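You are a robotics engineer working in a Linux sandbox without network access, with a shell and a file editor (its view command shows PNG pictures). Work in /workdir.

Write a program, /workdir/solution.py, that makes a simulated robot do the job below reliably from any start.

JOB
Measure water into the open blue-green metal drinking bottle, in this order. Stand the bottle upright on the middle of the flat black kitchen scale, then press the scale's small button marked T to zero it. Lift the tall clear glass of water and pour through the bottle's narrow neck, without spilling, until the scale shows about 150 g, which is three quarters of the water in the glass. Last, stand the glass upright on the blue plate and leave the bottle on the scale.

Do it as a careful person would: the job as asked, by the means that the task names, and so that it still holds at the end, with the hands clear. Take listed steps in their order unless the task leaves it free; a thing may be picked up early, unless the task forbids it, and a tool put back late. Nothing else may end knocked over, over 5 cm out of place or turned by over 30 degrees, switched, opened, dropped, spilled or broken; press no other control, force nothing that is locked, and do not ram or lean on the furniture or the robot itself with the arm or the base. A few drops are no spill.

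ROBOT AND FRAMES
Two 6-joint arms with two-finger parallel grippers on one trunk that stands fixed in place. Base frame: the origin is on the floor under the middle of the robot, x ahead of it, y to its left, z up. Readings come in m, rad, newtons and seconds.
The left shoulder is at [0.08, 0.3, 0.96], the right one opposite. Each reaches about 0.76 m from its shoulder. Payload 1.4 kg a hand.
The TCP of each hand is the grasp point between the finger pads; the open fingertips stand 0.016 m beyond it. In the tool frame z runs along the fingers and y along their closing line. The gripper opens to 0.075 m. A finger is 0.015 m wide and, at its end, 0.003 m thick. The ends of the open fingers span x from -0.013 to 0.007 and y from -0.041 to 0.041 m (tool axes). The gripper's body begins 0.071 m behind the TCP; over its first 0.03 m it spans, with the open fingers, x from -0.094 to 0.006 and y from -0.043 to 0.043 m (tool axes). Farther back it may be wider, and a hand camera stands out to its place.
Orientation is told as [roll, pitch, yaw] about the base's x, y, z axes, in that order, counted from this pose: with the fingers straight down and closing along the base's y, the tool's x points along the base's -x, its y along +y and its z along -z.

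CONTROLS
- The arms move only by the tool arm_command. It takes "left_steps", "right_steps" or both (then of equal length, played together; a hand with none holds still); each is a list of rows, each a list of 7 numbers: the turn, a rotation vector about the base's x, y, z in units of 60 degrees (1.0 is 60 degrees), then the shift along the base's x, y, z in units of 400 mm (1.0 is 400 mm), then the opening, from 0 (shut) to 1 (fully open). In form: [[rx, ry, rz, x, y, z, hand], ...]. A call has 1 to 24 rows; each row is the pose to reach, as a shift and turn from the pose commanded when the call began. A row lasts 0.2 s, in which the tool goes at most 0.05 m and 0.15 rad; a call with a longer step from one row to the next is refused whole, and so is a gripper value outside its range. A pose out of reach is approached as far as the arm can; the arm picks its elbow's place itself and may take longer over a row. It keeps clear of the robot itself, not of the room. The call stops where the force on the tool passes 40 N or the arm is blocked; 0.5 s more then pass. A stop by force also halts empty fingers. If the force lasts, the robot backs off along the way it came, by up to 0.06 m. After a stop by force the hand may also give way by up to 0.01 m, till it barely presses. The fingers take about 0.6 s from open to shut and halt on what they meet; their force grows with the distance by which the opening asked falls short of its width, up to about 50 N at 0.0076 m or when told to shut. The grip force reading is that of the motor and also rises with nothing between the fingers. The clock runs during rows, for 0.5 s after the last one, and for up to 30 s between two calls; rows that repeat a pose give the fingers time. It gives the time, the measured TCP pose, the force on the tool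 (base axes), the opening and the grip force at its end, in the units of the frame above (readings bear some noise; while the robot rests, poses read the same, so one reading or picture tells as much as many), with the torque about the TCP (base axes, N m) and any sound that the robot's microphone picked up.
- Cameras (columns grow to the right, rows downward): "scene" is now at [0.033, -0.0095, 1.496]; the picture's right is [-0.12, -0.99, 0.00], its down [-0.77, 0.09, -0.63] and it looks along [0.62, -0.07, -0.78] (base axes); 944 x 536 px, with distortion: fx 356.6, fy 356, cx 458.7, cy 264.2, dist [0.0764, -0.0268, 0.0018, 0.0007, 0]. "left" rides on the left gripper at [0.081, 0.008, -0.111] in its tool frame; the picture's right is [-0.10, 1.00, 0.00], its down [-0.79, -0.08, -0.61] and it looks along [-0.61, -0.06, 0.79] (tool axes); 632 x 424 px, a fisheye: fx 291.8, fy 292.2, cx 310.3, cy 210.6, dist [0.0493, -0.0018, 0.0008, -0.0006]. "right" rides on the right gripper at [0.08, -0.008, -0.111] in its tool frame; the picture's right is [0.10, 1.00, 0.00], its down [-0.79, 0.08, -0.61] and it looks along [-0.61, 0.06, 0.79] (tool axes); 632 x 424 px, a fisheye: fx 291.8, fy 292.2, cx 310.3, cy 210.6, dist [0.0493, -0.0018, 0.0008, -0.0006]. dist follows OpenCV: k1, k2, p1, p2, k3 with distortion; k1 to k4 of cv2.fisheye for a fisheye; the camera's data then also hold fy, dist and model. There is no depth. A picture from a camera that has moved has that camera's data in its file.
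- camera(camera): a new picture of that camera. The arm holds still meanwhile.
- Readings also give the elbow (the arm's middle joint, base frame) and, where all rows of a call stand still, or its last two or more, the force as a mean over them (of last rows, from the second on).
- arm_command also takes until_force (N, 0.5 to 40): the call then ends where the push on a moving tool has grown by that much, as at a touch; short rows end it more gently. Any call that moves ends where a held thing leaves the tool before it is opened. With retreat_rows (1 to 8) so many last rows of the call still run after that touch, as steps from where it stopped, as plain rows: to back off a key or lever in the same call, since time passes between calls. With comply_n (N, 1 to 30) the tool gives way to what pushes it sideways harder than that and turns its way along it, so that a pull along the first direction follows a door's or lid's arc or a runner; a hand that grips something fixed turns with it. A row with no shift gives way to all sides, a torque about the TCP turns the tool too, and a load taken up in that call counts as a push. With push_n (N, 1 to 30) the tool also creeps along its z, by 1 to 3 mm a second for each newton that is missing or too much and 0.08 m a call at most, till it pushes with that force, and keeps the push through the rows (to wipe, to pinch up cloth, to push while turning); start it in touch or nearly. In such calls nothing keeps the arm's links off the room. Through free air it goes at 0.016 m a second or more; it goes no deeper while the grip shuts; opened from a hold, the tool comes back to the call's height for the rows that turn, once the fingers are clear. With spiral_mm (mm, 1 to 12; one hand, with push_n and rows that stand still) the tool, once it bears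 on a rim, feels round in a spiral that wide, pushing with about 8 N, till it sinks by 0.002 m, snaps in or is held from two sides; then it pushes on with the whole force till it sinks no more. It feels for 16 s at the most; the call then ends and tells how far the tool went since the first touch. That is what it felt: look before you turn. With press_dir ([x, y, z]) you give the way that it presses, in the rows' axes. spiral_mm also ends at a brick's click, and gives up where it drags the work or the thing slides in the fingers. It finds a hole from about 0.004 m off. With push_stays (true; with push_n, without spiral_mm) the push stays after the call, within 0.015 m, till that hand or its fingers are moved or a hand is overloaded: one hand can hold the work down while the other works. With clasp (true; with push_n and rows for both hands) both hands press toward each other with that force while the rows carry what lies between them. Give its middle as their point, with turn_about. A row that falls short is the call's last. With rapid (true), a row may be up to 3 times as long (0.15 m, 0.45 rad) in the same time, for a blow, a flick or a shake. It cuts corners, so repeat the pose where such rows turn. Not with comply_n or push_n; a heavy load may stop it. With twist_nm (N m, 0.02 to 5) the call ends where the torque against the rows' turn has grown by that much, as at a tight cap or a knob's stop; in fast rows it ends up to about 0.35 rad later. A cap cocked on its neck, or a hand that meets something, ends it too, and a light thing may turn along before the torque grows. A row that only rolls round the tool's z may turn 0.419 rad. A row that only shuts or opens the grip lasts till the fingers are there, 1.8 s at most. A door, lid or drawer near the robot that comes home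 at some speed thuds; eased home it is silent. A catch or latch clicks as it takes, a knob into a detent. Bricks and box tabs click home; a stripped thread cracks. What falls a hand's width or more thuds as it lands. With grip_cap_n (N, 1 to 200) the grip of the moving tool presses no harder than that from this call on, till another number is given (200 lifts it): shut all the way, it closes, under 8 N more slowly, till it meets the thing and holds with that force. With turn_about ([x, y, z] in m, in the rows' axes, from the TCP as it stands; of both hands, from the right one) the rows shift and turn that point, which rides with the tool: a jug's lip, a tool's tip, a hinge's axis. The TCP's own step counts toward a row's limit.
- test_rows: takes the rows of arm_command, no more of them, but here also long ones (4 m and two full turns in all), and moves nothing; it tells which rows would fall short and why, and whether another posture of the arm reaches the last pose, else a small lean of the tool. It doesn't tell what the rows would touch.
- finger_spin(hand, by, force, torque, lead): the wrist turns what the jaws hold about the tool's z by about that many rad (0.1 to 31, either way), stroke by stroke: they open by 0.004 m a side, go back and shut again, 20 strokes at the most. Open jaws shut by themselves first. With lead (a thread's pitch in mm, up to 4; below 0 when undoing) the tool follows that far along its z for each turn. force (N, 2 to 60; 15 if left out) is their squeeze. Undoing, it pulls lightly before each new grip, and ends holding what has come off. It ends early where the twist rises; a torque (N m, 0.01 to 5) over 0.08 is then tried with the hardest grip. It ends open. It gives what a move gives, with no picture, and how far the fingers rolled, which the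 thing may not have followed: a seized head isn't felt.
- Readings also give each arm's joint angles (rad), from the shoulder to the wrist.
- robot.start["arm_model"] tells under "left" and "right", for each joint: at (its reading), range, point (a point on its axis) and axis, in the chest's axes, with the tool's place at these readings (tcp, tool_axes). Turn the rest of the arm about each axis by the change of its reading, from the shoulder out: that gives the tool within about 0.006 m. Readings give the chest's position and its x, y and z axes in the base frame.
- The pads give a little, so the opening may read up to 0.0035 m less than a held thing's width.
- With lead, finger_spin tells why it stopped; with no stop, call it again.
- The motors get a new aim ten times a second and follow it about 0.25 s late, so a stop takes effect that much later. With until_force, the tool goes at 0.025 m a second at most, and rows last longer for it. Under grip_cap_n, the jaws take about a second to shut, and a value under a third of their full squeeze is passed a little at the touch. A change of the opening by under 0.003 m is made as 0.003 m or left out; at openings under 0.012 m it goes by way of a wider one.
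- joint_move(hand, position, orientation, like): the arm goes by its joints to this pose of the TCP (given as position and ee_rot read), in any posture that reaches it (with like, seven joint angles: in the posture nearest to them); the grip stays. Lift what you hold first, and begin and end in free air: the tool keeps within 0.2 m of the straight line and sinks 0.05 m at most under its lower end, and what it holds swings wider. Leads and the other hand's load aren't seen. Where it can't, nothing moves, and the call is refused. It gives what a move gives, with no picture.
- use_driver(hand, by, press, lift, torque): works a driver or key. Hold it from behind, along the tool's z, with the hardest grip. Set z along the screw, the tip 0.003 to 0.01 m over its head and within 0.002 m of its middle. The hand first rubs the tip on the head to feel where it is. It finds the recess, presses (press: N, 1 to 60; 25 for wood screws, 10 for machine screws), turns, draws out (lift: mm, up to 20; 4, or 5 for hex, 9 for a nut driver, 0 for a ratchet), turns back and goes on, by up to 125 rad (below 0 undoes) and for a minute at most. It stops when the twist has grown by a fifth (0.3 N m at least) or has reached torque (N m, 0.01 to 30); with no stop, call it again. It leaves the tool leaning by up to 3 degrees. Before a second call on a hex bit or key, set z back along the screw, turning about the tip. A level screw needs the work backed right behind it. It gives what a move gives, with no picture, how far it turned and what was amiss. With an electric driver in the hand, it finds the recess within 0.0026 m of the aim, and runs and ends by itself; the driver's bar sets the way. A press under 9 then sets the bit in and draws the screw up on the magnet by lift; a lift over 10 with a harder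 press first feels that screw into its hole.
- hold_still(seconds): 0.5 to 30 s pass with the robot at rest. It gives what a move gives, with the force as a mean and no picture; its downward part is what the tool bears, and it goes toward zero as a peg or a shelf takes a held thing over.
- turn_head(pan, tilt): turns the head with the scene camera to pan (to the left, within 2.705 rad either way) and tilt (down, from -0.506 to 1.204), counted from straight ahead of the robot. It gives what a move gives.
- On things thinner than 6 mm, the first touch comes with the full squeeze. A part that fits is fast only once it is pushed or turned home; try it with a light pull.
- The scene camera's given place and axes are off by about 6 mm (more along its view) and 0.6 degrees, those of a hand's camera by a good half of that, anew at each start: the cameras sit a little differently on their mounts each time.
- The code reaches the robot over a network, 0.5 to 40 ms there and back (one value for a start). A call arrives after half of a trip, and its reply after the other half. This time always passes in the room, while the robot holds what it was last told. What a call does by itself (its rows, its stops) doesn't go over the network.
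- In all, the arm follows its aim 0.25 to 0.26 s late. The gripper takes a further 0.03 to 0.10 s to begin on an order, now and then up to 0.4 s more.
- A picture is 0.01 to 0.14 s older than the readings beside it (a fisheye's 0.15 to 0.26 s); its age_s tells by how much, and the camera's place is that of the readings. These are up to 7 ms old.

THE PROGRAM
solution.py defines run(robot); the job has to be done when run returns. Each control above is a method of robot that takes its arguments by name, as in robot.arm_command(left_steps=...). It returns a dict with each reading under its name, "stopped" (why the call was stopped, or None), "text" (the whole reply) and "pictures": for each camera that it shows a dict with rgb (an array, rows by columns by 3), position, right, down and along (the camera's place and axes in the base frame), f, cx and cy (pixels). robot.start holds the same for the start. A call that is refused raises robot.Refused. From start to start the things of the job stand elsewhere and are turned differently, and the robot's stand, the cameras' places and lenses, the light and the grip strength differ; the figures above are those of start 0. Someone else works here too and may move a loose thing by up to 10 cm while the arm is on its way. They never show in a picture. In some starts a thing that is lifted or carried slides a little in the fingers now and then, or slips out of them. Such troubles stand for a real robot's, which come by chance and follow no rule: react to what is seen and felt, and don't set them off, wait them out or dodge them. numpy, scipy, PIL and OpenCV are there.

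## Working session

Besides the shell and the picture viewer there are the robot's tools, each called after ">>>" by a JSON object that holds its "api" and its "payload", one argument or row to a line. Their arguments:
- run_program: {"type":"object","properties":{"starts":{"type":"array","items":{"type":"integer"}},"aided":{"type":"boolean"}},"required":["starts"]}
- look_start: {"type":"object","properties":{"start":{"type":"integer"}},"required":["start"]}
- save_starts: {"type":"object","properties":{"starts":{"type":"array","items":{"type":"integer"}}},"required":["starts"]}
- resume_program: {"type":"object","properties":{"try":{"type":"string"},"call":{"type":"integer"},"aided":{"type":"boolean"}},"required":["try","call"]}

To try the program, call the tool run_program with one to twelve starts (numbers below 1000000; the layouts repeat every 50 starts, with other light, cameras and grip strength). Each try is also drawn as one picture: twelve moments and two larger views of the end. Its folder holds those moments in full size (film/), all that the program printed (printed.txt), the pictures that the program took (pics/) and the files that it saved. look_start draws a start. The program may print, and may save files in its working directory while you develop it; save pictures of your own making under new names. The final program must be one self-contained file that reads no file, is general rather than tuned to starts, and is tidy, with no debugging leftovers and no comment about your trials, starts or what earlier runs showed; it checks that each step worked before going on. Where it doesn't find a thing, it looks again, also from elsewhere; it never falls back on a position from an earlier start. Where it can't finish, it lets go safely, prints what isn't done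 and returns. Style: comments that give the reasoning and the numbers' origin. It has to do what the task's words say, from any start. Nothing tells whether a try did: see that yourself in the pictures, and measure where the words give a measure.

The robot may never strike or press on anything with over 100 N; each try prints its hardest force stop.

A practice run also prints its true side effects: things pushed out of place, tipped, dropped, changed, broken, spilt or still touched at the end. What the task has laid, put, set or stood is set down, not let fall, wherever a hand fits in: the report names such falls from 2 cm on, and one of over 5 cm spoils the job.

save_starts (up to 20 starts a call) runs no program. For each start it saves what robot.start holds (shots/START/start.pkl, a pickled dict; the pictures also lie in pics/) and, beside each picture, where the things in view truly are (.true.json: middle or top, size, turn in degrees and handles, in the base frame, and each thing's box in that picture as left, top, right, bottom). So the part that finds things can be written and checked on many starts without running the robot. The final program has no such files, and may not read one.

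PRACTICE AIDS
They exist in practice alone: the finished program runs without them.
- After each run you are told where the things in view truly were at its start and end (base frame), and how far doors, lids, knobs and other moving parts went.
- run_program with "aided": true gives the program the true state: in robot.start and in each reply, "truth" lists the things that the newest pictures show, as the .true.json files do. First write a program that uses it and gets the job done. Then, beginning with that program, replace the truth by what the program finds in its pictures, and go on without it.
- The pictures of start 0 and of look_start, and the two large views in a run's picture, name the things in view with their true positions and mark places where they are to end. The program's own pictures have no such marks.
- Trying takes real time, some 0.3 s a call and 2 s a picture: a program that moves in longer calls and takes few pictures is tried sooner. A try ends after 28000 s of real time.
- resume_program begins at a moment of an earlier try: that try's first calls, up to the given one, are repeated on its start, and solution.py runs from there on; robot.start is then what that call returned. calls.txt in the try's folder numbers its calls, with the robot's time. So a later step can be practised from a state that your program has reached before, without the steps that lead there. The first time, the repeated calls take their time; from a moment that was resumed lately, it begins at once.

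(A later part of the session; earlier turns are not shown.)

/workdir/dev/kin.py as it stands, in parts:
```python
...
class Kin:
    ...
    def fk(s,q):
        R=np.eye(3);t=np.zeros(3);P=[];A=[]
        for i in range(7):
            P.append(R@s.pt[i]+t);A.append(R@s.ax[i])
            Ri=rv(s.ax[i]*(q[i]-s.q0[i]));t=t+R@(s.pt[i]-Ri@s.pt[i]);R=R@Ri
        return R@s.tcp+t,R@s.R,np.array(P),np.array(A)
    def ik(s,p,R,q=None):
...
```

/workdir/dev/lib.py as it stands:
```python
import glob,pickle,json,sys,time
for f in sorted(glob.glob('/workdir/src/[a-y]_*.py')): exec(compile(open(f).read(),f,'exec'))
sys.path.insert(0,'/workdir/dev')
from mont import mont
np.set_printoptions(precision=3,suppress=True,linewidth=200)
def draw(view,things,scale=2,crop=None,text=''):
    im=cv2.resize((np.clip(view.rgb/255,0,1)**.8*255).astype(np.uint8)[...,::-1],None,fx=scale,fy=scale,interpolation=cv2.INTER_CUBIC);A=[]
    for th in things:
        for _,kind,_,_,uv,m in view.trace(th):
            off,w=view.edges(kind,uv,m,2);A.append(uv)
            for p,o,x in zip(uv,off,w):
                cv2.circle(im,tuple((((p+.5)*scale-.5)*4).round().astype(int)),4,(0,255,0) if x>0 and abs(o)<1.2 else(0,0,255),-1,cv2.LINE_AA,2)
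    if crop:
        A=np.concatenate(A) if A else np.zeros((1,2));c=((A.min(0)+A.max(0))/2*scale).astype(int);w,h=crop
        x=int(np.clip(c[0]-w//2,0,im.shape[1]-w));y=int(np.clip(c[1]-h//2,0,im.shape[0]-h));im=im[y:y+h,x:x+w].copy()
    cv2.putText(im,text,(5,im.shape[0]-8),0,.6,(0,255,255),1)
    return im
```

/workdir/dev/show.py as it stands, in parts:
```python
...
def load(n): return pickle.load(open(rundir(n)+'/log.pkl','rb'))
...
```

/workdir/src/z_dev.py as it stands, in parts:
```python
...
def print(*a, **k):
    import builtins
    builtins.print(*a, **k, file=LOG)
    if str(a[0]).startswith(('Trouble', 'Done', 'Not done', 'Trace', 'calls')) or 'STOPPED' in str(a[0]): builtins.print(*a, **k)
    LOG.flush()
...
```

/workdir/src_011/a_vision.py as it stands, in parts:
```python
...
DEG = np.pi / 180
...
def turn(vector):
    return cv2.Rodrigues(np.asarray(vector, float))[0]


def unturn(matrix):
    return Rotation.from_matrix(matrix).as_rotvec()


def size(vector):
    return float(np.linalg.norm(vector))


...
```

```bash
cd /workdir && python3 dev/lag.py 14s0 right 74 112; echo; python3 dev/lag.py 14s0 right 186 206; echo; python3 dev/lag.py 14s0 right 246 276
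```

```text
74 n 13 d [174 190 -32] lag [ 3  4 20] [-0.2 -0.4  0.7] dq [  8  -7 -72  74  -3  -6] q [-0.46  2.56 -0.38] e 0 F [ 1  0 -1] 
77 n 7 d [42  9  9] lag [ 2  3 15] [0.  0.3 0.1] dq [  9 -14 -60  78   8   2] q [-0.27  2.46 -0.53] e 0 F [1 0 2] 
78 n 3 d [-1 -1 -5] lag [ 1  4 14] [-0.2  0.5  0.3] dq [  9 -13 -56  79   4  -2] q [-0.27  2.47 -0.53] e 0 F [1 0 1] 
81 n 6 d [ 35   8 -10] lag [ 3  4 16] [-0.2  0.2  0.2] dq [  9 -15 -60  80   6  -2] q [-0.1   2.38 -0.6 ] e 0 F [-1 -1  1] 
83 n 6 d [35 10 -5] lag [ 2  4 14] [-0.3  0.3  0.1] dq [  9 -16 -52  73   6  -2] q [ 0.05  2.26 -0.64] e 0 F [-3  0  0] 
85 n 4 d [11  2 -4] lag [ 3  3 16] [-0.2 -0.   0.1] dq [  5 -16 -55  73   4  -2] q [ 0.09  2.22 -0.65] e 0 F [-5 -1  1] 
86 n 3 d [ 1 -1  2] lag [ 2  4 14] [-0.2  0.4  0.2] dq [  9 -15 -53  77   5  -2] q [ 0.09  2.22 -0.65] e 0 F [-1  0 -2] 
87 n 3 d [-1  1 -2] lag [ 2  3 13] [-0.2  0.5  0.3] dq [  6 -14 -50  76   3  -1] q [ 0.09  2.22 -0.65] e 0 F [-2 -1  1] 
88 n 6 d [29  7 -7] lag [ 3  3 16] [-0.   0.2  0.2] dq [  5 -17 -53  73  -1   0] q [ 0.22  2.11 -0.65] e 0 F [ 0  1 -1] 
89 n 3 d [0 0 3] lag [ 3  3 17] [-0.   0.1  0.2] dq [  6 -20 -56  77   1   0] q [ 0.22  2.11 -0.66] e 0 F [-1  0  0] 
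90 n 5 d [0 0 0] lag [ 2  4 17] [-0.   0.1  0.5] dq [  4 -20 -54  74  -1   0] q [ 0.22  2.11 -0.65] e 0 F [0 0 1] 
91 n 7 d [ 6  1 44] lag [ 8  5 59] [ 1.7 -7.1  0.5] dq [  4 -38 -77 -13  -3  -1] q [ 0.21  2.11 -0.66] e 0 F [-1  1 -5] 
92 n 5 d [-1  0 28] lag [ 8  4 70] [ 2.2 -9.   0.3] dq [  4 -43 -84 -36  -1   0] q [ 0.18  2.04 -0.51] e 0 F [ 4  1 -4] 
94 n 4 d [ 0 -1 12] lag [ 6  4 73] [ 2.2 -9.2  0.3] dq [  3 -47 -87 -31  -1  -2] q [ 0.17  2.04 -0.54] e 0 F [ 2  1 -5] 
97 n 10 d [60 52  5] lag [ 6  4 71] [ 2.7 -8.4  0.1] dq [  6 -31 -93 -29   3   2] q [ 0.42  1.7  -0.46] e 0 F [ 0  0 -4] 
99 n 7 d [33 27 -3] lag [ 6  3 72] [ 3.  -8.6 -0. ] dq [  3 -27 -93 -39   3   1] q [ 0.57  1.46 -0.36] e 0 F [ 0  1 -4] 
101 n 9 d [-3 -2 70] lag [-1  1 85] [ 3.1 -9.8  0.3] dq [   3  -27 -127  -24   -3   -3] q [ 0.56  1.23 -0.11] e 0 F [ 8  3 -4] 
103 n 4 d [-5 -1 14] lag [  5   3 128] [  5.5 -17.4   0.2] dq [   4  -42 -147 -131    1   -3] q [0.56 1.25 0.  ] e 0 F [ 0  0 -2] B
104 n 7 d [ 3  0 45] lag [-6 -2 18] [ 0.9 -1.6  0.1] dq [ -1 -39  19 -14  -1   6] q [ 0.56  1.24 -0.1 ] e 0 F [ 6  2 -3] 
106 n 4 d [-3 -1 15] lag [-3 -1 69] [  3.4 -10.1   0.1] dq [   0  -78   18 -123    0    1] q [0.58 1.24 0.  ] e 0 F [ 1  0 -3] B
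107 n 11 d [-68 -55 -14] lag [ 2  0 13] [ 0.7 -1.6 -0.2] dq [  1 -10 -13  -7   6   4] q [ 0.26  1.87 -0.39] e 0 F [-4 -1 -5] 
109 n 6 d [-21 -23   6] lag [-3 -2 11] [ 0.6 -1.3 -0.2] dq [ -2 -25   6  -6   0   3] q [ 0.18  2.02 -0.54] e 0 F [ 1  0 -4] 
111 n 3 d [-3 -2 -4] lag [-3 -2 12] [ 0.5 -1.3 -0.2] dq [ -3 -26   6  -4  -2   2] q [ 0.17  2.04 -0.55] e 0 F [ 2  1 -4] 

186 n 4 d [12  2 -4] lag [1 1 0] [-0.1  0.2  0.3] dq [ 0  5 -5  2 -4 -2] q [ 0.11  2.21 -0.65] e 0 F [-1  1 -1] 
187 n 6 d [29  8 -4] lag [ 2  1 -1] [-0.   0.3 -0. ] dq [ 1  8 -7  7 -1  1] q [ 0.22  2.09 -0.65] e 0 F [-2  0  0] 
188 n 5 d [0 0 0] lag [ 1  1 -2] [-0.2  0.4  0.3] dq [ 1  8 -7  8 -4  0] q [ 0.22  2.09 -0.65] e 0 F [-1  0  0] 
189 n 7 d [ 6  1 44] lag [ 7  2 40] [ 1.6 -6.8  0.2] dq [  1 -16 -28 -79  -3  -1] q [ 0.22  2.09 -0.65] e 0 F [-3 -1 -5] 
190 n 5 d [-1  0 29] lag [ 6  2 55] [ 2.2 -9.2  0. ] dq [   1  -31  -27 -105    0   -2] q [ 0.19  2.02 -0.5 ] e 0 F [-3 -1 -4] 
192 n 4 d [ 0 -1 15] lag [ 4  2 59] [ 2.5 -9.5 -0.1] dq [   1  -37  -31 -103    3    1] q [ 0.18  2.02 -0.53] e 0 F [ 2  1 -4] 
195 n 10 d [62 50  6] lag [ 4  2 54] [ 2.8 -8.8 -0. ] dq [   0  -25  -28 -108    0    6] q [ 0.43  1.66 -0.44] e 0 F [-2  1 -4] 
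197 n 7 d [38 29 -5] lag [ 3  2 57] [ 2.5 -8.9  0.3] dq [   1  -28  -30 -104   -4   -2] q [ 0.61  1.4  -0.35] e 0 F [-3 -1 -5] 
199 n 10 d [-4 -1 79] lag [  4   3 105] [  5.1 -17.    0.1] dq [   2  -58  -41 -211   -1    1] q [0.63 1.11 0.08] e 0 F [ 1  0 -4] B
200 n 8 d [ 0  0 51] lag [-10  -2  19] [ 0.6 -1.3  0.2] dq [  0 -51  30  -3  -4   4] q [ 0.62  1.11 -0.05] e 0 F [ 5  1 -3] 
202 n 5 d [-6 -1 23] lag [-12  -3  25] [ 0.7 -2.4  0. ] dq [  3 -66  43 -21   1   0] q [0.61 1.07 0.01] e 0 F [-2  0 -7] 
204 n 11 d [-64 -46 -39] lag [-5 -2 13] [ 1.2 -1.2 -0.1] dq [ -3 -29  11  -8  -3  15] q [ 0.26  1.7  -0.3 ] e 0 F [ 0  0 -4] 

247 n 4 d [14  1 -1] lag [ -6  -1 -44] [-0.8  7.9  0.1] dq [ -4  47   2  87 -10  19] q [ 0.12  2.18 -0.63] e 0 F [ 1  1 -1] 
248 n 5 d [29  8 -5] lag [ -6  -2 -46] [-0.8  8.3  0.2] dq [ -6  44   3  97 -11  20] q [ 0.24  2.07 -0.65] e 0 F [-2  0  1] 
249 n 3 d [ 0 -1 -2] lag [ -6  -3 -47] [-0.8  8.3 -0.1] dq [-8 46  3 96 -8 18] q [ 0.24  2.07 -0.64] e 0 F [1 1 2] 
250 n 5 d [0 0 0] lag [ -6  -3 -47] [-1.   8.2  0.2] dq [ -6  46   5  94 -12  14] q [ 0.24  2.07 -0.64] e 0 F [ 0 -1  1] 
251 n 7 d [ 6  1 44] lag [-1  0 -5] [0.9 1.  0.3] dq [ -5   3   3   7 -12  17] q [ 0.24  2.07 -0.64] e 0 F [-1  0 -2] 
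252 n 5 d [-1  0 28] lag [ 0 -1 13] [ 1.5 -1.5  0.2] dq [ -6 -16  -2 -13 -13  18] q [ 0.2   2.01 -0.5 ] e 0 F [ 4  2 -4] 
254 n 4 d [ 0  0 18] lag [-4  0 13] [ 1.5 -1.4  0.3] dq [ -3 -27  10  -8 -10  19] q [ 0.2   1.99 -0.52] e 0 F [ 0  1 -6] 
257 n 10 d [62 50  4] lag [-2 -1 12] [ 1.7 -0.9  0.2] dq [ -5 -21   4  -6 -10  22] q [ 0.45  1.64 -0.43] e 0 F [ 0  0 -4] 
259 n 7 d [36 26 -3] lag [-2 -1 15] [ 1.6 -1.3  0.2] dq [ -4 -23   4 -10  -9  20] q [ 0.62  1.39 -0.33] e 0 F [-10  -4  -7] 
261 n 10 d [-3 -1 77] lag [-8 -2 17] [ 1.5 -1.3  0.1] dq [ -1 -44  30 -15  -5  17] q [ 0.61  1.1  -0.04] e 0 F [-1 -1 -5] 
264 n 10 d [ 0 -9 13] lag [-12  -5  25] [ 1.1 -2.5 -1.7] dq [  6 -66  48 -30  36   5] q [ 0.6   1.16 -0.15] e 0 F [ 9  4 -2] 
266 n 10 d [ -2 -10  18] lag [-16  -7  25] [ 1.1 -2.9 -3.1] dq [ 16 -77  72 -48  71  -1] q [ 0.58  1.21 -0.26] e 0 F [ 7  3 -3] 
268 n 4 d [-2  0  1] lag [-15  -4  78] [  3.4 -11.8  -3.1] dq [  23 -102   51 -162   77   -9] q [ 0.6   1.23 -0.14] e 0 F [ 1  0 -1] B
269 n 16 d [-10  15  38] lag [-3  1  6] [ 2.  -0.9  3.3] dq [-18 -23  33 -33 -78  21] q [ 0.6   1.1  -0.02] e 0 F [-5 -2 -5] 
271 n 6 d [-2  2  7] lag [ 0  1 61] [ 3.9 -9.6  3.6] dq [ -22  -58   14 -137  -86    4] q [0.62 1.15 0.04] e 0 F [ 1  0 -3] B
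272 n 11 d [-73 -53 -16] lag [ 1  0 12] [ 0.5 -1.1 -0.2] dq [  0  -9 -15   3   2   3] q [ 0.27  1.84 -0.38] e 0 F [-5  0 -9] 
274 n 6 d [-22 -24   3] lag [-3 -1 11] [ 0.4 -1.3 -0.2] dq [  1 -25   8  -7   6   2] q [ 0.19  1.99 -0.52] e 0 F [ 0  1 -6] 
```

```bash
cd /workdir && python3 dev/lag.py 14s4 right 100 140; echo; python3 dev/lag.py 14s4 right 215 242; echo; python3 dev/lag.py 14s4 right 300 335; grep -n -E "STOPPED|Trouble|pour|pick|short" runs/014_start4/notes.txt | cut -c1-150
```

```text
101 n 11 d [39 10  8] lag [111  78  59] [ 2.2 -8.   0.5] dq [ 178  473 -455 -162  168   12] q [-0.48  2.56 -0.39] e 0 F [ 1  1 -5] 
103 n 10 d [39 10  2] lag [110  79  59] [ 1.  -7.6  0.8] dq [ 206  408 -482  -60  190    7] q [-0.29  2.45 -0.5 ] e 0 F [-4 -1 -6] 
105 n 10 d [38 12 -2] lag [110  80  58] [-0.1 -7.6  1.2] dq [ 203  362 -528   34  181   -1] q [-0.07  2.29 -0.56] e 0 F [ 0  1 -4] 
107 n 10 d [37 14 -1] lag [108  79  52] [-0.6 -6.4  1. ] dq [ 186  354 -601  138  168   -2] q [ 0.14  2.06 -0.53] e 0 F [-1  2 -4] 
109 n 5 d [ 9  3 -2] lag [109  81  51] [-0.5 -6.2  1.4] dq [ 182  374 -639  146  155   14] q [ 0.18  1.96 -0.4 ] e 0 F [ 0  0 -3] 
111 n 8 d [-2  2 59] lag [106  81  56] [-0.5 -6.8  1.4] dq [ 182  423 -703  153  156   14] q [ 0.14  1.77 -0.15] e 0 F [ 2  0 -4] 
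114 n 10 d [  2 -11  14] lag [105  80  57] [-0.8 -7.1  1.1] dq [ 184  438 -726  148  163   23] q [0.13 1.69 0.02] e 0 F [ 3  0 -5] 
116 n 10 d [  1 -11  13] lag [107  81  68] [-0.9 -8.6  1.1] dq [ 184  453 -752  135  164   26] q [0.09 1.67 0.13] e 0 F [ 0  0 -4] 
118 n 4 d [ 1  1 11] lag [105  80  63] [-0.7 -7.9  0.9] dq [ 178  462 -748  140  162   18] q [0.08 1.65 0.13] e 0 F [ 7 -1 -1] 
120 n 3 d [-1 -2 -7] lag [107  79  67] [-1.  -8.8  0.7] dq [ 179  450 -734  124  166   16] q [0.08 1.68 0.11] e 0 F [ 0  1 -6] 
123 n 10 d [22 36 20] lag [109  79  64] [-0.2 -8.2  0.6] dq [  146   718 -1251   381   138    12] q [0.15 1.49 0.26] e 3 F [ 0 -1 -3] 
125 n 7 d [16 20  5] lag [109  79  66] [ 0.4 -8.6  0.2] dq [ 121  497 -800  134  120   11] q [0.23 1.37 0.33] e 22 F [-1 -1 -6] 
127 n 4 d [ 0 -2  1] lag [107  79  69] [ 0.3 -8.7  0.4] dq [ 119  491 -800  137  117    2] q [0.23 1.38 0.3 ] e 20 F [7 2 0] 
130 n 9 d [14 42 18] lag [117  79 104] [  1.3 -16.    0. ] dq [  89  445 -747   13  102  -34] q [0.35 1.18 0.52] e 52 F [ 0  0 -1] B
131 n 16 d [-29 -88   7] lag [-6 -3 12] [-0.1 -1.9  3.4] dq [-27 -23  -1   7 -77 -37] q [0.16 1.52 0.26] e 0 F [-3  0 -7] 
133 n 6 d [-7  1 15] lag [-9 -1 12] [-1.2 -2.1  3.7] dq [-21 -26  -4  26 -76 -59] q [0.14 1.52 0.23] e 0 F [ 5  0 -1] 
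135 n 17 d [-14   0 -25] lag [-9 -1  7] [-0.2 -2.7  6.1] dq [ -39   -3    2  -21 -144  -37] q [ 0.1   1.74 -0.07] e 0 F [-3  1 -6] 
137 n 6 d [-1  1 -3] lag [-10  -1   1] [-0.7 -2.4  6.4] dq [ -38    7    5  -21 -148  -43] q [ 0.13  1.74 -0.16] e 0 F [ 2  1 -4] 
139 n 10 d [-37 -11 -11] lag [-8  1  7] [ 0.6 -3.4  6.4] dq [ -49   -3   27  -78 -160   -6] q [-0.1   2.02 -0.21] e 0 F [ 3  0 -2] 

216 n 10 d [ 3 -9 15] lag [-7  1 15] [-1.7 -2.9  4.4] dq [-21 -13 -26  36 -85 -74] q [0.1  1.66 0.14] e 0 F [-3 -1 -6] 
218 n 4 d [ 1 -1  6] lag [-8  0 12] [-1.5 -2.2  4. ] dq [-23 -16 -17  34 -83 -64] q [0.09 1.66 0.12] e 0 F [ 3  0 -3] 
221 n 10 d [22 41 15] lag [-4 -1 11] [-1.2 -2.   2.3] dq [-11 -17  -8  14 -40 -44] q [0.17 1.46 0.28] e 0 F [-2  0 -5] 
223 n 6 d [14 15  3] lag [-5  0 13] [-0.4 -1.8  1.2] dq [ -5 -25   3  -1 -18 -21] q [0.23 1.38 0.32] e 0 F [ 2 -1 -3] 
225 n 4 d [-1  1  1] lag [-7  0 19] [ 0.  -2.2  1.4] dq [ -7 -33  -1   1 -26 -18] q [0.23 1.4  0.3 ] e 0 F [-2  1 -5] 
227 n 3 d [-2  0  6] lag [ 2 -1 61] [  0.2 -10.9   2.1] dq [-10 -61 -17 -97 -32 -44] q [0.25 1.42 0.39] e 0 F [ 0  0 -2] B
228 n 10 d [-18 -49  30] lag [-8 -1 10] [-0.8 -0.8  2.1] dq [-14 -24 -10  38 -45 -34] q [0.14 1.59 0.18] e 0 F [ 4  1 -3] 
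230 n 5 d [-6  2 10] lag [-8  0 15] [-1.5 -2.1  2.5] dq [-10 -26 -13  32 -42 -52] q [0.13 1.57 0.22] e 0 F [ -8   0 -10] 
232 n 17 d [-13   0 -20] lag [-11   0   8] [-0.4 -1.7  5.3] dq [ -33  -13   -2   12 -125  -38] q [ 0.1   1.76 -0.1 ] e 0 F [ 3  0 -8] 
234 n 6 d [ -4   0 -10] lag [-10   0   0] [-1.2 -1.2  5.8] dq [ -29    4   -9   22 -127  -54] q [ 0.12  1.81 -0.24] e 0 F [-1  0 -6] 
236 n 10 d [-33 -11 -11] lag [-9  1  7] [ 0.4 -2.1  5.6] dq [ -45   -9   14  -36 -142   -7] q [-0.09  2.07 -0.28] e 0 F [ 1  0 -5] 
238 n 10 d [-34 -10 -11] lag [ 4  0 50] [  3.2 -11.4   4.9] dq [ -62  -39   21 -190 -157   34] q [-0.26  2.29 -0.2 ] e 0 F [ 0 -1 -2] B
239 n 21 d [-24 -11  -3] lag [-7  0 -2] [ 6.1 -0.3  0.2] dq [-15 -48  15  59 -24 117] q [-0.26  2.52 -0.65] e 0 F [ 1 -1 -3] 
240 n 3 d [ 0  0 -4] lag [-5  1  0] [ 6.2 -0.9  0.4] dq [-15 -47  14  49 -30 116] q [-0.25  2.53 -0.66] e 0 F [ 1 -1 -3] 
241 n 8 d [ 2 -5 -2] lag [-6  0  1] [ 5.9 -1.2  1.6] dq [-28 -52  25  34 -61 107] q [-0.26  2.55 -0.68] e 0 F [ 1  1 -4] 

301 n 10 d [23 43 19] lag [-5  1  8] [-3.7 -3.7 -4.1] dq [ 45 -56  69 -60 132 -28] q [0.2  1.44 0.31] e 0 F [-3  0 -6] 
303 n 6 d [13 17  6] lag [-5  1 12] [-2.7 -4.6 -5. ] dq [ 50 -55  78 -91 149 -12] q [0.24 1.37 0.33] e 0 F [ 1  0 -2] 
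305 n 4 d [ 1 -1  2] lag [-8  0 14] [-2.3 -4.1 -4.9] dq [ 47 -59  73 -75 144  -9] q [0.24 1.38 0.29] e 0 F [ 2  1 -4] 
308 n 9 d [13 40 17] lag [ 3  0 49] [ -1.8 -12.8  -5.8] dq [  52  -78   90 -217  176  -26] q [0.37 1.18 0.52] e 0 F [ 0  1 -2] B
309 n 16 d [-30 -86   7] lag [-5 -3 14] [-0.2 -2.3  3.3] dq [-30 -19  -7   6 -80 -40] q [0.16 1.55 0.23] e 0 F [-2  0 -6] 
311 n 6 d [-6  0 17] lag [-8 -1 18] [-1.3 -3.2  3.8] dq [-23 -23 -16  21 -75 -64] q [0.16 1.53 0.23] e 0 F [ 4  0 -2] 
313 n 17 d [-15   2 -22] lag [-10  -1   7] [-0.2 -2.7  6. ] dq [ -38   -3    2  -22 -142  -33] q [ 0.12  1.74 -0.12] e 0 F [ 3 -1 -3] 
315 n 6 d [-2  2 -9] lag [-10  -1  -3] [-0.7 -1.7  6.6] dq [ -34   16   -2   -4 -147  -49] q [ 0.15  1.74 -0.19] e 0 F [ 2  1 -3] 
317 n 10 d [-24 -11 -17] lag [-8  0  8] [ 0.8 -3.4  6.5] dq [ -48   -3   24  -78 -160   -2] q [-0.02  2.   -0.25] e 0 F [-2  1 -6] 
319 n 11 d [-25 -10 -13] lag [-6  0 13] [ 2.5 -4.6  5.9] dq [ -64  -15   46 -122 -173   34] q [-0.17  2.21 -0.34] e 0 F [-1  1 -5] 
321 n 11 d [-22 -10 -12] lag [-6  0 14] [ 4.1 -5.7  6.1] dq [ -81  -28   69 -148 -190   61] q [-0.26  2.39 -0.49] e 0 F [ 0  0 -4] 
323 n 5 d [-1 -2 -1] lag [-7 -3 12] [ 3.8 -5.9  6.4] dq [ -90  -22   77 -164 -200   62] q [-0.26  2.42 -0.55] e 0 F [-2  0 -5] 
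325 n 3 d [ 0 -2 -4] lag [-6 -2 11] [ 3.6 -5.8  6.6] dq [ -90  -12   72 -167 -204   63] q [-0.26  2.43 -0.56] e 0 F [ 2  0 -4] 
326 n 3 d [ 1  1 -4] lag [-5 -2  8] [ 3.4 -5.3  6.4] dq [ -89   -4   71 -168 -200   58] q [-0.26  2.44 -0.57] e 0 F [ 0 -1 -6] 
327 n 3 d [ 1  0 -4] lag [-5 -1 12] [ 3.7 -5.9  6.2] dq [ -84   -7   70 -174 -190   61] q [-0.24  2.44 -0.57] e 0 F [-3  0 -5] 
328 n 3 d [ 0  1 -4] lag [-5  0  9] [ 3.7 -5.3  6.5] dq [ -85   -1   70 -167 -198   63] q [-0.24  2.46 -0.62] e 0 F [ 2 -3 -7] 
329 n 3 d [ 0  0 -4] lag [-6 -1  8] [ 3.6 -5.3  6.2] dq [ -83   -1   71 -168 -192   62] q [-0.22  2.47 -0.64] e 0 F [-2 -1 -4] 
330 n 3 d [-1  0 -4] lag [-5  0 10] [ 3.7 -5.9  6.4] dq [ -82    1   70 -183 -193   61] q [-0.22  2.48 -0.62] e 0 F [-3  0 -4] 
331 n 3 d [ 1  0 -4] lag [-5 -1  8] [ 3.6 -5.3  6.4] dq [ -85    4   65 -171 -195   61] q [-0.21  2.5  -0.68] e 0 F [ 2 -1 -6] 
332 n 3 d [ 0 -1 -4] lag [-3  0 16] [ 3.6 -7.   6.3] dq [ -84    5   65 -200 -196   56] q [-0.2   2.5  -0.65] e 0 F [ 0  0 -1] B
333 n 3 d [ 0  0 -4] lag [ 0  1 -4] [-0.   0.7  0.2] dq [ 0  4 -1  6 -3 -1] q [-0.2   2.51 -0.68] e 0 F [-1  0 -1] 
334 n 3 d [ 0  0 -4] lag [ 0  1 -7] [-0.1  1.5  0.3] dq [ 0  5 -2 20 -3  0] q [-0.19  2.52 -0.71] e 0 F [-2  1  2] 
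4:pick bottle yaw off 0 cost 0.0
30:pick glass yaw off -15 cost 0.46
39:pour [ 0. 25.] 0.0
56:c130 STOPPED stopped in row 9 (right hand): the arm was blocked; the commanded pose is now the measured one
61:Trouble: stopped in row 9 (right hand): the arm was blocked; the commanded pose is now the measured one.
72:pick glass yaw off -15 cost 0.46
82:pour [ 0. 25.] 0.0
97:c227 STOPPED stopped in row 3 (right hand): the arm was blocked; the commanded pose is now the measured one
102:Trouble: stopped in row 3 (right hand): the arm was blocked; the commanded pose is now the measured one.
104:c238 STOPPED stopped in row 10 (right hand): the arm was blocked; the commanded pose is now the measured one
110:pick glass yaw off 0 cost 0.2
119:pour [ 0. 25.] 0.0
135:c308 STOPPED stopped in row 9 (right hand): the arm was blocked; the commanded pose is now the measured one
140:Trouble: stopped in row 9 (right hand): the arm was blocked; the commanded pose is now the measured one.
145:c332 STOPPED stopped in row 3 (right hand): the arm was blocked; the commanded pose is now the measured one
151:pick glass yaw off 0 cost 0.2
161:pour [ 0. 25.] 0.0
177:c401 STOPPED stopped in row 9 (right hand): the arm was blocked; the commanded pose is now the measured one
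182:Trouble: stopped in row 9 (right hand): the arm was blocked; the commanded pose is now the measured one.
187:c418 STOPPED stopped in row 3 (right hand): the arm was blocked; the commanded pose is now the measured one
189:Not done: pour 150 g, stand the glass on the blue plate
```

```bash
cd /workdir && cat dev/kin.py && cat > dev/blk.py <<'EOF'
import sys;sys.path.insert(0,'/workdir/dev')
from show import *
from kin import Kin
def rp(r,side): return np.array(r[side+'_position']),Rotation.from_euler('xyz',r[side+'_ee_rot']).as_matrix()@np.diag([-1,1,-1]),np.array(r[side+'_joint angles'])
def episodes(L,side='right'):
    st=L['calls'][0][2];K=Kin(st['arm_model'][side],np.array(st['chest position']))
    cp=None;out=[];prev=None
    for k,(n,kw,r) in enumerate(L['calls']):
        if side+'_steps' not in kw: continue
        rows=np.array(kw[side+'_steps']);row=rows[-1];p,R,q=rp(r,side)
        if prev is not None and prev[3]>0.5 and row[6]==0 and 0.05<r[side+'_opening']<0.07:   # grasp
            cp,cR=prev[0].copy(),prev[1].copy()
        if cp is not None:
            cp=cp+row[3:6]*.4;cR=turn(row[:3]*60*DEG)@cR
            fp,fR,_,_=K.fk(q)
            qc,e,m=K.ik(cp+fp-p,cR@R.T@fR,q)
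            out.append(dict(k=k,lag=cp-p,ang=unturn(cR@R.T),dq=qc-q,q=q,row=row,stopped=r['stopped'],n=len(rows),moved=p-prev[0],e=e,clock=r['clock'],F=r[side+'_contact_force'],M=r[side+'_moment'],rows=rows))
            if r['stopped'] or row[6]>0: cp=None
        prev=(p,R,q,row[6])
    return out
if __name__=='__main__':
  for run in sys.argv[1:]:
    O=episodes(load(run));print(run)
    for i,o in enumerate(O):
        if o['stopped'] or any(x['stopped'] for x in O[i+1:i+3]):
            print(o['k'],'n',o['n'],'d',np.round(o['row'][3:6]*400).astype(int),'|lag|',round(size(o['lag'])*1000),'ang',round(size(o['ang'])/DEG,1),'dq',np.round(o['dq'][[0,1,3,4,5,6]]*1000).astype(int),'q',np.round(o['q'][[1,3,4,5,6]],2),'e',round(o['e']*1000),(o['stopped'] or '')[32:55])
    G=[o for o in O if not o['stopped']]
    print(' max ok: lag',round(max(size(o['lag']) for o in G)*1000),'ang',round(max(size(o['ang']) for o in G)/DEG,1),'dq',np.round(np.abs([o['dq'] for o in G]).max(0)*1000))
EOF
python3 dev/blk.py 14s0 14s4 14s6 11s0 11s2
```

```text
import numpy as np, pickle
from scipy.spatial.transform import Rotation as Rot
R0=np.diag([-1.,1,-1])
def rv(v): return Rot.from_rotvec(v).as_matrix()
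def logr(R): return Rot.from_matrix(R).as_rotvec()
def att(yaw,down,roll=0):
    return Rot.from_euler('ZYX',[yaw,down,roll]).as_matrix()@np.array([[0,0,1.],[0,1,0],[-1,0,0]])
class Kin:
    def __init__(s,m,chest):
        s.q0=np.array(m['at']);s.rng=np.array(m['range']);s.pt=np.array(m['point'])+chest;s.ax=np.array(m['axis'])
        s.tcp=np.array(m['tcp'])+chest;s.R=np.array(m['tool_axes']).T
    def fk(s,q):
        R=np.eye(3);t=np.zeros(3);P=[];A=[]
        for i in range(7):
            P.append(R@s.pt[i]+t);A.append(R@s.ax[i])
            Ri=rv(s.ax[i]*(q[i]-s.q0[i]));t=t+R@(s.pt[i]-Ri@s.pt[i]);R=R@Ri
        return R@s.tcp+t,R@s.R,np.array(P),np.array(A)
    def ik(s,p,R,q=None):
        q=(s.q0 if q is None else q).copy()
        for it in range(60):
            pp,RR,P,A=s.fk(q)
            e=np.r_[p-pp,0.3*logr(R@RR.T)]
            if np.linalg.norm(e)<1e-4:break
            J=np.vstack([np.cross(A,pp-P).T,0.3*A.T])
            d=J.T@np.linalg.solve(J@J.T+1e-4*np.eye(6),e)
            d*=min(1,0.4/np.abs(d).max())
            q=np.clip(q+d,s.rng[:,0],s.rng[:,1])
        m=np.minimum(q-s.rng[:,0],s.rng[:,1]-q);m[2]=9
        return q,np.linalg.norm(e),m
if __name__=='__main__':
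    st=pickle.load(open('shots/0/start.pkl','rb'))
    K={h:Kin(st['arm_model'][h],np.array(st['chest position'])) for h in('left','right')}
    k=K['right']
    np.set_printoptions(precision=2,suppress=True,linewidth=200)
    print(np.linalg.norm(k.pt[3]-k.pt[1]),np.linalg.norm(k.pt[4]-k.pt[3]),k.pt[5]-k.pt[4],k.tcp-k.pt[4])
    for z in (0.99,1.05,1.10,1.15):
      print('z',z)
      for dn in (0,10,20,30,45,60,75):
        ok=[r for r in np.arange(0.15,0.82,0.01) if (lambda o:o[1]<1e-3 and o[2].min()>0.05)(k.ik(np.array([0.06+r,-0.3,z]),att(0,np.radians(dn))))]
        print(dn,np.round([min(ok),max(ok)],2))
14s0
99 n 7 d [33 27 -3] |lag| 55 ang 9.2 dq [   0  -32  -15 -114    4    2] q [ 0.57  1.46 -0.36  1.56 -0.03] e 0 
101 n 9 d [-3 -2 70] |lag| 68 ang 10.4 dq [  -1  -56  -11 -115   -2   -2] q [ 0.56  1.23 -0.11  1.56 -0.03] e 0 
103 n 4 d [-5 -1 14] |lag| 111 ang 18.4 dq [  -2  -71  -31 -218    0   -3] q [ 0.56  1.25  0.    1.56 -0.03] e 0 he arm was blocked; the
154 n 5 d [-2  1 29] |lag| 54 ang 9.4 dq [  -2  -35  -22 -108   -3    1] q [ 0.19  2.02 -0.5   1.58 -0.03] e 0 
156 n 4 d [ 0 -1 12] |lag| 59 ang 10.0 dq [  -2  -42  -22 -110   -1    0] q [ 0.18  2.02 -0.52  1.58 -0.03] e 0 
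158 n 4 d [-1 -1 11] |lag| 15 ang 2.2 dq [ -1 -12  -9 -16   2  -2] q [ 0.14  1.98 -0.59  1.58 -0.03] e 0 he held thing left the 
195 n 10 d [62 50  6] |lag| 56 ang 9.5 dq [   0  -32  -19 -115    0    6] q [ 0.43  1.66 -0.44  1.51 -0.02] e 0 
197 n 7 d [38 29 -5] |lag| 58 ang 9.5 dq [   0  -36  -19 -112   -5   -2] q [ 0.61  1.4  -0.35  1.45 -0.03] e 0 
199 n 10 d [-4 -1 79] |lag| 107 ang 18.0 dq [   2  -67  -27 -221   -1    2] q [ 0.63  1.11  0.08  1.44 -0.05] e 0 the arm was blocked; th
264 n 10 d [ 0 -9 13] |lag| 72 ang 10.8 dq [   0  -44  -36 -109   -3   -9] q [ 0.6   1.16 -0.15  1.52 -0.25] e 0 
266 n 10 d [ -2 -10  18] |lag| 72 ang 10.7 dq [  -2  -47  -32 -106   -7  -18] q [ 0.58  1.21 -0.26  1.53 -0.45] e 0 
268 n 4 d [-2  0  1] |lag| 126 ang 19.8 dq [   5  -73  -53 -219   -2  -32] q [ 0.6   1.23 -0.14  1.59 -0.45] e 0 he arm was blocked; the
 max ok: lag 72 ang 10.8 dq [  4.  56.   0.  37. 115.   7.  18.]
14s4
125 n 7 d [16 20  5] |lag| 48 ang 9.4 dq [   4  -32  -11 -109    7  -28] q [ 0.23  1.37  0.33  1.23 -0.99] e 0 
127 n 4 d [ 0 -2  1] |lag| 51 ang 9.5 dq [   5  -40  -12 -102    5  -32] q [ 0.23  1.38  0.3   1.27 -0.96] e 0 
130 n 9 d [14 42 18] |lag| 86 ang 16.8 dq [   5  -47  -28 -200   23  -62] q [ 0.35  1.18  0.52  1.38 -1.1 ] e 0 he arm was blocked; the
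223 n 6 d [14 15  3] |lag| 49 ang 9.3 dq [   0  -27  -24 -102   -2  -24] q [ 0.23  1.38  0.32  1.22 -1.  ] e 0 
225 n 4 d [-1  1  1] |lag| 55 ang 9.8 dq [ -1 -35 -30 -96  -5 -25] q [ 0.23  1.4   0.3   1.26 -0.97] e 0 
227 n 3 d [-2  0  6] |lag| 98 ang 18.4 dq [  -4  -60  -45 -196   -9  -51] q [ 0.25  1.42  0.39  1.25 -0.93] e 0 he arm was blocked; the
303 n 6 d [13 17  6] |lag| 48 ang 9.3 dq [   5  -31  -16 -103    9  -28] q [ 0.24  1.37  0.33  1.2  -1.01] e 0 
305 n 4 d [ 1 -1  2] |lag| 49 ang 9.0 dq [  3 -37 -16 -94   5 -26] q [ 0.24  1.38  0.29  1.23 -0.99] e 0 
308 n 9 d [13 40 17] |lag| 86 ang 16.6 dq [   4  -49  -28 -193   23  -60] q [ 0.37  1.18  0.52  1.34 -1.12] e 0 he arm was blocked; the
396 n 4 d [-1 -3  0] |lag| 60 ang 10.4 dq [  0 -41 -31 -99  -3 -26] q [ 0.24  1.4   0.3   1.23 -0.98] e 0 
398 n 3 d [-3  0 10] |lag| 59 ang 10.4 dq [  -1  -40  -29 -102    3  -27] q [ 0.23  1.39  0.29  1.22 -0.96] e 0 
401 n 9 d [17 39 15] |lag| 89 ang 17.1 dq [   2  -43  -43 -193   13  -60] q [ 0.36  1.17  0.52  1.34 -1.12] e 0 he arm was blocked; the
 max ok: lag 60 ang 10.4 dq [  9.  41.   0.  38. 115.  26.  32.]
14s6
 max ok: lag 56 ang 10.1 dq [  9.  47.   0.  22. 127.  35.  26.]
11s0
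135 n 7 d [ 49  42 -12] |lag| 57 ang 8.7 dq [  3 -40 -18 -93  -6  -2] q [ 0.68  1.3  -0.32  1.35 -0.03] e 0 
137 n 8 d [ 2 -7 51] |lag| 59 ang 9.2 dq [   3  -44  -14 -100    4  -12] q [ 0.67  1.12 -0.12  1.31 -0.26] e 0 
138 n 6 d [-1 -7 34] |lag| 114 ang 18.5 dq [   8  -71  -41 -202   13  -36] q [ 0.69  1.04  0.08  1.36 -0.4 ] e 0 he arm was blocked; the
198 n 8 d [ 3 -8 52] |lag| 68 ang 10.9 dq [  -4  -26  -50 -112   -8   -9] q [ 0.68  1.1  -0.1   1.32 -0.26] e 0 
199 n 6 d [-2 -8 33] |lag| 77 ang 11.8 dq [  -2  -33  -60 -109    2  -13] q [ 0.67  1.02 -0.03  1.35 -0.42] e 0 
200 n 2 d [-4 -1  9] |lag| 134 ang 21.3 dq [   0  -81  -54 -232    7  -24] q [ 0.7   1.03  0.08  1.41 -0.41] e 0 he arm was blocked; the
258 n 8 d [ 5 -7 52] |lag| 61 ang 10.0 dq [   3  -36  -22 -114   -2  -12] q [ 0.68  1.1  -0.11  1.31 -0.27] e 0 
259 n 6 d [-1 -7 32] |lag| 65 ang 10.6 dq [   6  -42  -17 -122    5  -18] q [ 0.68  1.01 -0.02  1.35 -0.42] e 0 
260 n 2 d [-3  0  4] |lag| 123 ang 20.5 dq [   4  -85  -16 -250    7  -32] q [ 0.7   1.04  0.08  1.4  -0.41] e 0 he arm was blocked; the
324 n 8 d [ 6 30 12] |lag| 70 ang 11.2 dq [   1  -29  -46 -114   -4  -26] q [ 0.71  0.91 -0.02  1.42 -0.64] e 0 
325 n 5 d [ 8 17 -6] |lag| 71 ang 11.0 dq [   1  -30  -46 -109   -1  -37] q [ 0.78  0.83 -0.    1.49 -0.78] e 0 
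326 n 2 d [ 0 -2  0] |lag| 119 ang 19.7 dq [   4  -59  -45 -232    6  -62] q [ 0.81  0.83  0.11  1.54 -0.75] e 0 he arm was blocked; the
381 n 2 d [ 0  1 20] |lag| 55 ang 8.1 dq [  0 -56 -14 -72  -4  -1] q [ 0.36  1.82 -0.45  1.56 -0.04] e 0 
382 n 2 d [ 1  1 20] |lag| 74 ang 11.6 dq [   1  -63  -22 -117   -5   -1] q [ 0.36  1.82 -0.44  1.55 -0.04] e 0 
383 n 2 d [ 2  1 19] |lag| 97 ang 16.0 dq [   1  -67  -35 -176   -3   -5] q [ 0.36  1.81 -0.42  1.55 -0.03] e 0 he arm was blocked; the
439 n 2 d [ 1  0 20] |lag| 55 ang 8.0 dq [  3 -50 -23 -66   3  -8] q [ 0.38  1.78 -0.44  1.56 -0.04] e 0 
440 n 2 d [ 2  1 20] |lag| 74 ang 11.3 dq [   3  -56  -34 -106    1   -5] q [ 0.38  1.78 -0.43  1.57 -0.04] e 0 
441 n 2 d [ 2  1 19] |lag| 97 ang 15.6 dq [   2  -62  -47 -164    2   -5] q [ 0.39  1.78 -0.42  1.57 -0.03] e 0 he arm was blocked; the
485 n 2 d [ 1  1 20] |lag| 55 ang 8.2 dq [ -1 -54 -15 -73  -5   4] q [ 0.36  1.82 -0.44  1.57 -0.03] e 0 
486 n 2 d [ 1  0 20] |lag| 73 ang 11.4 dq [  -2  -60  -25 -114   -5    2] q [ 0.36  1.82 -0.44  1.56 -0.03] e 0 
487 n 2 d [ 2  0 20] |lag| 95 ang 15.9 dq [  -1  -63  -34 -181    3   -1] q [ 0.36  1.81 -0.41  1.56 -0.03] e 0 he arm was blocked; the
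540 n 2 d [ 0 -1 20] |lag| 54 ang 7.7 dq [ -1 -54 -20 -60  -5  -2] q [ 0.4   1.75 -0.41  1.57 -0.03] e 0 
541 n 2 d [ 2  1 20] |lag| 73 ang 11.1 dq [  -1  -60  -30 -105    2   -2] q [ 0.4   1.75 -0.4   1.56 -0.03] e 0 
542 n 2 d [ 3  0 19] |lag| 96 ang 15.6 dq [  -3  -67  -36 -168   -3   -5] q [ 0.4   1.74 -0.38  1.57 -0.03] e 0 he arm was blocked; the
586 n 2 d [-1  0 20] |lag| 37 ang 4.7 dq [  3 -41 -18 -23   8  -9] q [ 0.38  1.8  -0.46  1.56 -0.03] e 0 
587 n 2 d [ 1  0 20] |lag| 56 ang 8.3 dq [  3 -45 -28 -71   9 -11] q [ 0.37  1.79 -0.41  1.56 -0.03] e 0 
588 n 2 d [ 3  1 20] |lag| 78 ang 12.6 dq [   4  -52  -36 -131   12  -12] q [ 0.37  1.78 -0.39  1.56 -0.03] e 0 he arm was blocked; the
 max ok: lag 83 ang 12.8 dq [  6.  65.   0.  60. 130.  10.  37.]
11s2
 max ok: lag 55 ang 10.2 dq [ 14.  76.   0.  61. 148.  55.  43.]
```

```bash
cd /workdir && cat > dev/blk2.py <<'EOF'
import sys;sys.path.insert(0,'/workdir/dev')
from show import *
for run in sys.argv[1:]:
    L=load(run);C=L['calls']
    for k,(n,kw,r) in enumerate(C):
        if r.get('stopped') or (k+2<len(C) and C[k+2][2].get('stopped') and 'right_steps' in kw):
            j=max(i for i in range(k) if 'clock' in C[i][2])
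            rows=np.array(kw.get('right_steps',kw.get('left_steps')))
            print(run,k,'prev',j,'n',len(rows),'dt',round(r['clock']-C[j][2]['clock'],2),'extra',round(r['clock']-C[j][2]['clock']-.2*len(rows),2),(r['stopped'] or '')[:50], 'peak',np.round(rows[-2,3:6]*400),np.round(rows[-2,:3]*60,1),'last',np.round(rows[-1,3:6]*400),np.round(rows[-1,:3]*60,1))
EOF
python3 dev/blk2.py 14s0 14s4 | cut -c1-230; python3 - <<'EOF'
import sys;sys.path.insert(0,'/workdir/dev')
from show import *
L=load('14s0');print(L['calls'][103][2]['text']);print(L['calls'][101][2]['text'])
EOF
```

```text
14s0 101 prev 99 n 9 dt 2.6 extra 0.8  peak [-2. -3. 71.] [-0.5 -0.4 -0.3] last [-3. -2. 70.] [-0.3 -0.3 -0.1]
14s0 103 prev 101 n 4 dt 2.2 extra 1.4 stopped in row 4 (right hand): the arm was blocked peak [-8. -2. 22.] [ 0.2 -2.   0.4] last [-5. -1. 14.] [ 0.2 -1.2  0.2]
14s0 104 prev 103 n 7 dt 2.1 extra 0.7  peak [ 1. -0. 68.] [  3.3 -11.1  -0.6] last [ 3.  0. 45.] [ 2.4 -7.9 -0.4]
14s0 106 prev 104 n 4 dt 2.1 extra 1.3 stopped in row 4 (right hand): the arm was blocked peak [-6. -2. 32.] [ 1.5 -2.9  0.5] last [-3. -1. 15.] [ 0.8 -1.4  0.3]
14s0 156 prev 154 n 4 dt 1.6 extra 0.8  peak [-0. -1. 29.] [ 1.3 -4.8 -0. ] last [-0. -1. 12.] [ 0.6 -2.  -0. ]
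14s0 158 prev 156 n 4 dt 2.3 extra 1.5 stopped in row 4 (right hand): the held thing left peak [-2. -2. 24.] [ 0.2 -1.7 -0.2] last [-1. -1. 11.] [ 0.  -0.5 -0.1]
14s0 197 prev 195 n 7 dt 2.2 extra 0.8  peak [38. 33. -4.] [-1.4  0.2  4.7] last [38. 29. -5.] [-1.1  0.4  4.2]
14s0 199 prev 197 n 10 dt 3.3 extra 1.3 stopped in row 10 (right hand): the arm was blocke peak [-3.  0. 79.] [-1.5 -0.4  0.2] last [-4. -1. 79.] [-1.2 -0.2  0.2]
14s0 266 prev 264 n 10 dt 2.9 extra 0.9  peak [ -6. -10.  32.] [ -9.3 -10.6  -2.7] last [ -2. -10.  18.] [-9.7 -8.3 -2.5]
14s0 268 prev 266 n 4 dt 2.2 extra 1.4 stopped in row 4 (right hand): the arm was blocked peak [-5.  0.  8.] [-0.1 -0.5 -2.7] last [-2. -0.  1.] [ 0.   0.  -2.6]
14s0 269 prev 268 n 16 dt 3.7 extra 0.5  peak [-12.  13.  50.] [24.2  4.6 -2.2] last [-10.  15.  38.] [23.7  5.5 -2.2]
14s0 271 prev 269 n 6 dt 2.5 extra 1.3 stopped in row 6 (right hand): the arm was blocked peak [-4. -1. 20.] [ 3.  -3.5  4.7] last [-2.  2.  7.] [ 2.1 -1.5  4.6]
14s4 130 prev 127 n 9 dt 3.5 extra 1.7 stopped in row 9 (right hand): the arm was blocked peak [15. 44. 19.] [-10.9  -3.7   1.6] last [14. 42. 18.] [-10.3  -3.5   1.5]
14s4 225 prev 223 n 4 dt 1.6 extra 0.8  peak [-2.  2. 12.] [ 1.6 -1.9 -1.9] last [-1.  1.  1.] [ 1.1  0.  -1.8]
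14s4 227 prev 225 n 3 dt 1.9 extra 1.3 stopped in row 3 (right hand): the arm was blocked peak [-4. -2. 18.] [ 1.3 -2.3  0.4] last [-2. -0.  6.] [ 0.7 -0.6  0.3]
14s4 236 prev 234 n 10 dt 2.8 extra 0.8  peak [-35.  -9.  -3.] [  0.   -2.1 -13.9] last [-33. -11. -11.] [ -0.1  -0.3 -13.9]
14s4 238 prev 236 n 10 dt 3.3 extra 1.3 stopped in row 10 (right hand): the arm was blocke peak [-35.  -9.  -3.] [  1.3  -2.9 -13.9] last [-34. -10. -11.] [  1.   -0.9 -13.9]
14s4 308 prev 305 n 9 dt 3.5 extra 1.7 stopped in row 9 (right hand): the arm was blocked peak [14. 41. 18.] [-10.6  -3.2   1.1] last [13. 40. 17.] [-10.1  -3.    1. ]
14s4 330 prev 329 n 3 dt 1.1 extra 0.5  peak [-1.  1. -9.] [0.1 1.3 0.1] last [-1.  0. -4.] [0.1 0.6 0. ]
14s4 332 prev 331 n 3 dt 1.6 extra 1.0 stopped in row 3 (right hand): the arm was blocked peak [  0.  -1. -10.] [-0.1  1.5  0.1] last [ 0. -1. -4.] [-0.1  0.7  0.1]
14s4 401 prev 398 n 9 dt 3.5 extra 1.7 stopped in row 9 (right hand): the arm was blocked peak [18. 41. 16.] [-11.7  -3.6   0.7] last [17. 39. 15.] [-11.2  -3.4   0.7]
14s4 416 prev 414 n 5 dt 1.8 extra 0.8  peak [-1. -3. -0.] [ 4.5 -2.2  0.5] last [-1. -2. -3.] [ 4.1 -1.   0.5]
14s4 418 prev 416 n 3 dt 2.0 extra 1.4 stopped in row 3 (right hand): the arm was blocked peak [ 2. -2. -3.] [-0.4 -1.2  0.9] last [ 1. -1. -4.] [-0.2 -0.2  0.9]
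clock: 135.5
left_position: [0.5538, 0.0689, 1.0848]
left_ee_rot: [-1.311, -0.033, 0.698]
left_contact_force: [-0.2, 0.3, -0.3]
left_moment: [0.0, 0.01, -0.04]
left_opening: 0.0
left_grip_force: 32.6
left_joint angles: [0.188, 0.365, 0.0, 1.66, -0.126, 0.923, 1.332]
left_elbow: [0.172, 0.2788, 1.2068]
right_position: [0.6629, -0.0985, 1.0853]
right_ee_rot: [-0.105, -1.332, 0.444]
right_contact_force: [0.0, -0.4, -2.5]
right_moment: [0.1, -0.19, 0.0]
right_opening: 0.0619
right_grip_force: 49.8
right_joint angles: [0.319, 0.56, 0.0, 1.246, 0.003, 1.555, -0.03]
right_elbow: [0.2121, -0.2497, 1.184]
right joints allow a turn about the tool's z of: [2.094, -1.92]
chest position: [0.0001, -0.0001, 0.96]
chest axes: [[1.0, 0.0, -0.0002], [0.0, 1.0, 0.0], [0.0002, 0.0, 1.0]]
head pan, tilt: [0.0, 0.798]
stops so far: 1
stopped in row 4 (right hand): the arm was blocked; the commanded pose is now the measured one
clock: 133.3
left_position: [0.5538, 0.069, 1.085]
left_ee_rot: [-1.31, -0.035, 0.698]
left_contact_force: [0.5, 0.5, -0.7]
left_moment: [0.01, 0.01, 0.0]
left_opening: 0.0
left_grip_force: 32.7
left_joint angles: [0.188, 0.365, 0.0, 1.66, -0.126, 0.923, 1.332]
left_elbow: [0.172, 0.2788, 1.2068]
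right_position: [0.6741, -0.0956, 1.1144]
right_ee_rot: [-0.223, -1.448, 0.553]
right_contact_force: [7.5, 3.1, -3.7]
right_moment: [0.06, -0.02, 0.05]
right_opening: 0.0619
right_grip_force: 50.0
right_joint angles: [0.321, 0.565, 0.0, 1.23, -0.106, 1.564, -0.028]
right_elbow: [0.213, -0.249, 1.1831]
right joints allow a turn about the tool's z of: [1.92, -1.92]
chest position: [0.0001, -0.0001, 0.96]
chest axes: [[1.0, 0.0, -0.0001], [0.0, 1.0, 0.0], [0.0001, 0.0, 1.0]]
head pan, tilt: [0.0, 0.798]
```

```bash
cd /workdir && cat > dev/blk3.py <<'EOF'
import sys;sys.path.insert(0,'/workdir/dev')
from blk import *
side='right'
for run in sys.argv[1:]:
    L=load(run);C=L['calls'];st=C[0][2];K=Kin(st['arm_model'][side],np.array(st['chest position']))
    O=episodes(L)
    for i,o in enumerate(O):
        if not o['stopped'] or 'blocked' not in o['stopped']: continue
        k=o['k'];p,R,q=rp(C[k][2],side);cp=p+o['lag'];cR=turn(o['ang'])@R
        sp=np.zeros(3);sR=np.eye(3);res=[]
        for j in range(k+1,len(C)):
            n,kw,r=C[j]
            if side+'_steps' not in kw: continue
            if r['stopped']: break
            row=np.array(kw[side+'_steps'][-1]);sp+=row[3:6]*.4;sR=turn(row[:3]*60*DEG)@sR
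            if r[side+'_opening']>.07:
                pj,Rj,_=rp(r,side);res.append((pj-sp,sR.T@Rj))
                if len(res)==3: break
        if len(res)<2: print(run,k,'-');continue
        bp,bR=res[-1];fp,fR,_,_=K.fk(q)
        qc,_,_=K.ik(cp+fp-p,cR@R.T@fR,q);qb,_,_=K.ik(bp+fp-p,bR@R.T@fR,q)
        pr=O[i-1]
        print(run,k,'lag',np.round((cp-bp)*1000),round(size(cp-bp)*1000),'ang',round(size(unturn(cR@bR.T))/DEG,1),'dq',np.round((qc-qb)*1000),'| before',round(size(pr['lag'])*1000),round(size(pr['ang'])/DEG,1),np.round(pr['dq']*1000),'d',np.round(o['row'][3:6]*400),np.round(o['row'][:3]*60,1))
EOF
python3 dev/blk3.py 14s0 14s4 11s0 | cut -c1-260
```

```text
14s0 103 -
14s0 199 lag [-4. -0. 61.] 62 ang 9.9 dq [   0.  -46.    0.   -9. -119.   -4.    1.] | before 58 9.5 [   0.  -36.    0.  -19. -112.   -5.   -2.] d [-4. -1. 79.] [-1.2 -0.2  0.2]
14s0 268 -
14s4 130 lag [ 1.  1. 50.] 50 ang 9.2 dq [   6.  -34.    0.  -15. -102.   15.  -36.] | before 51 9.5 [   5.  -40.    0.  -12. -102.    5.  -32.] d [14. 42. 18.] [-10.3  -3.5   1.5]
14s4 227 -
14s4 308 -
14s4 401 -
11s0 138 -
11s0 200 -
11s0 260 -
11s0 326 -
11s0 383 lag [-1. -1. 82.] 82 ang 13.0 dq [  -3.  -72.    0.  -16. -139.   -7.   -1.] | before 74 11.6 [   1.  -63.    0.  -22. -117.   -5.   -1.] d [ 2.  1. 19.] [ 0.8 -3.3  0. ]
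11s0 441 -
11s0 487 lag [ 1. -1. 79.] 79 ang 12.6 dq [  -3.  -67.    0.  -19. -134.   -3.    2.] | before 73 11.4 [  -2.  -60.    0.  -25. -114.   -5.    2.] d [ 2. -0. 20.] [ 0.8 -3.4  0. ]
11s0 542 -
11s0 588 -
```

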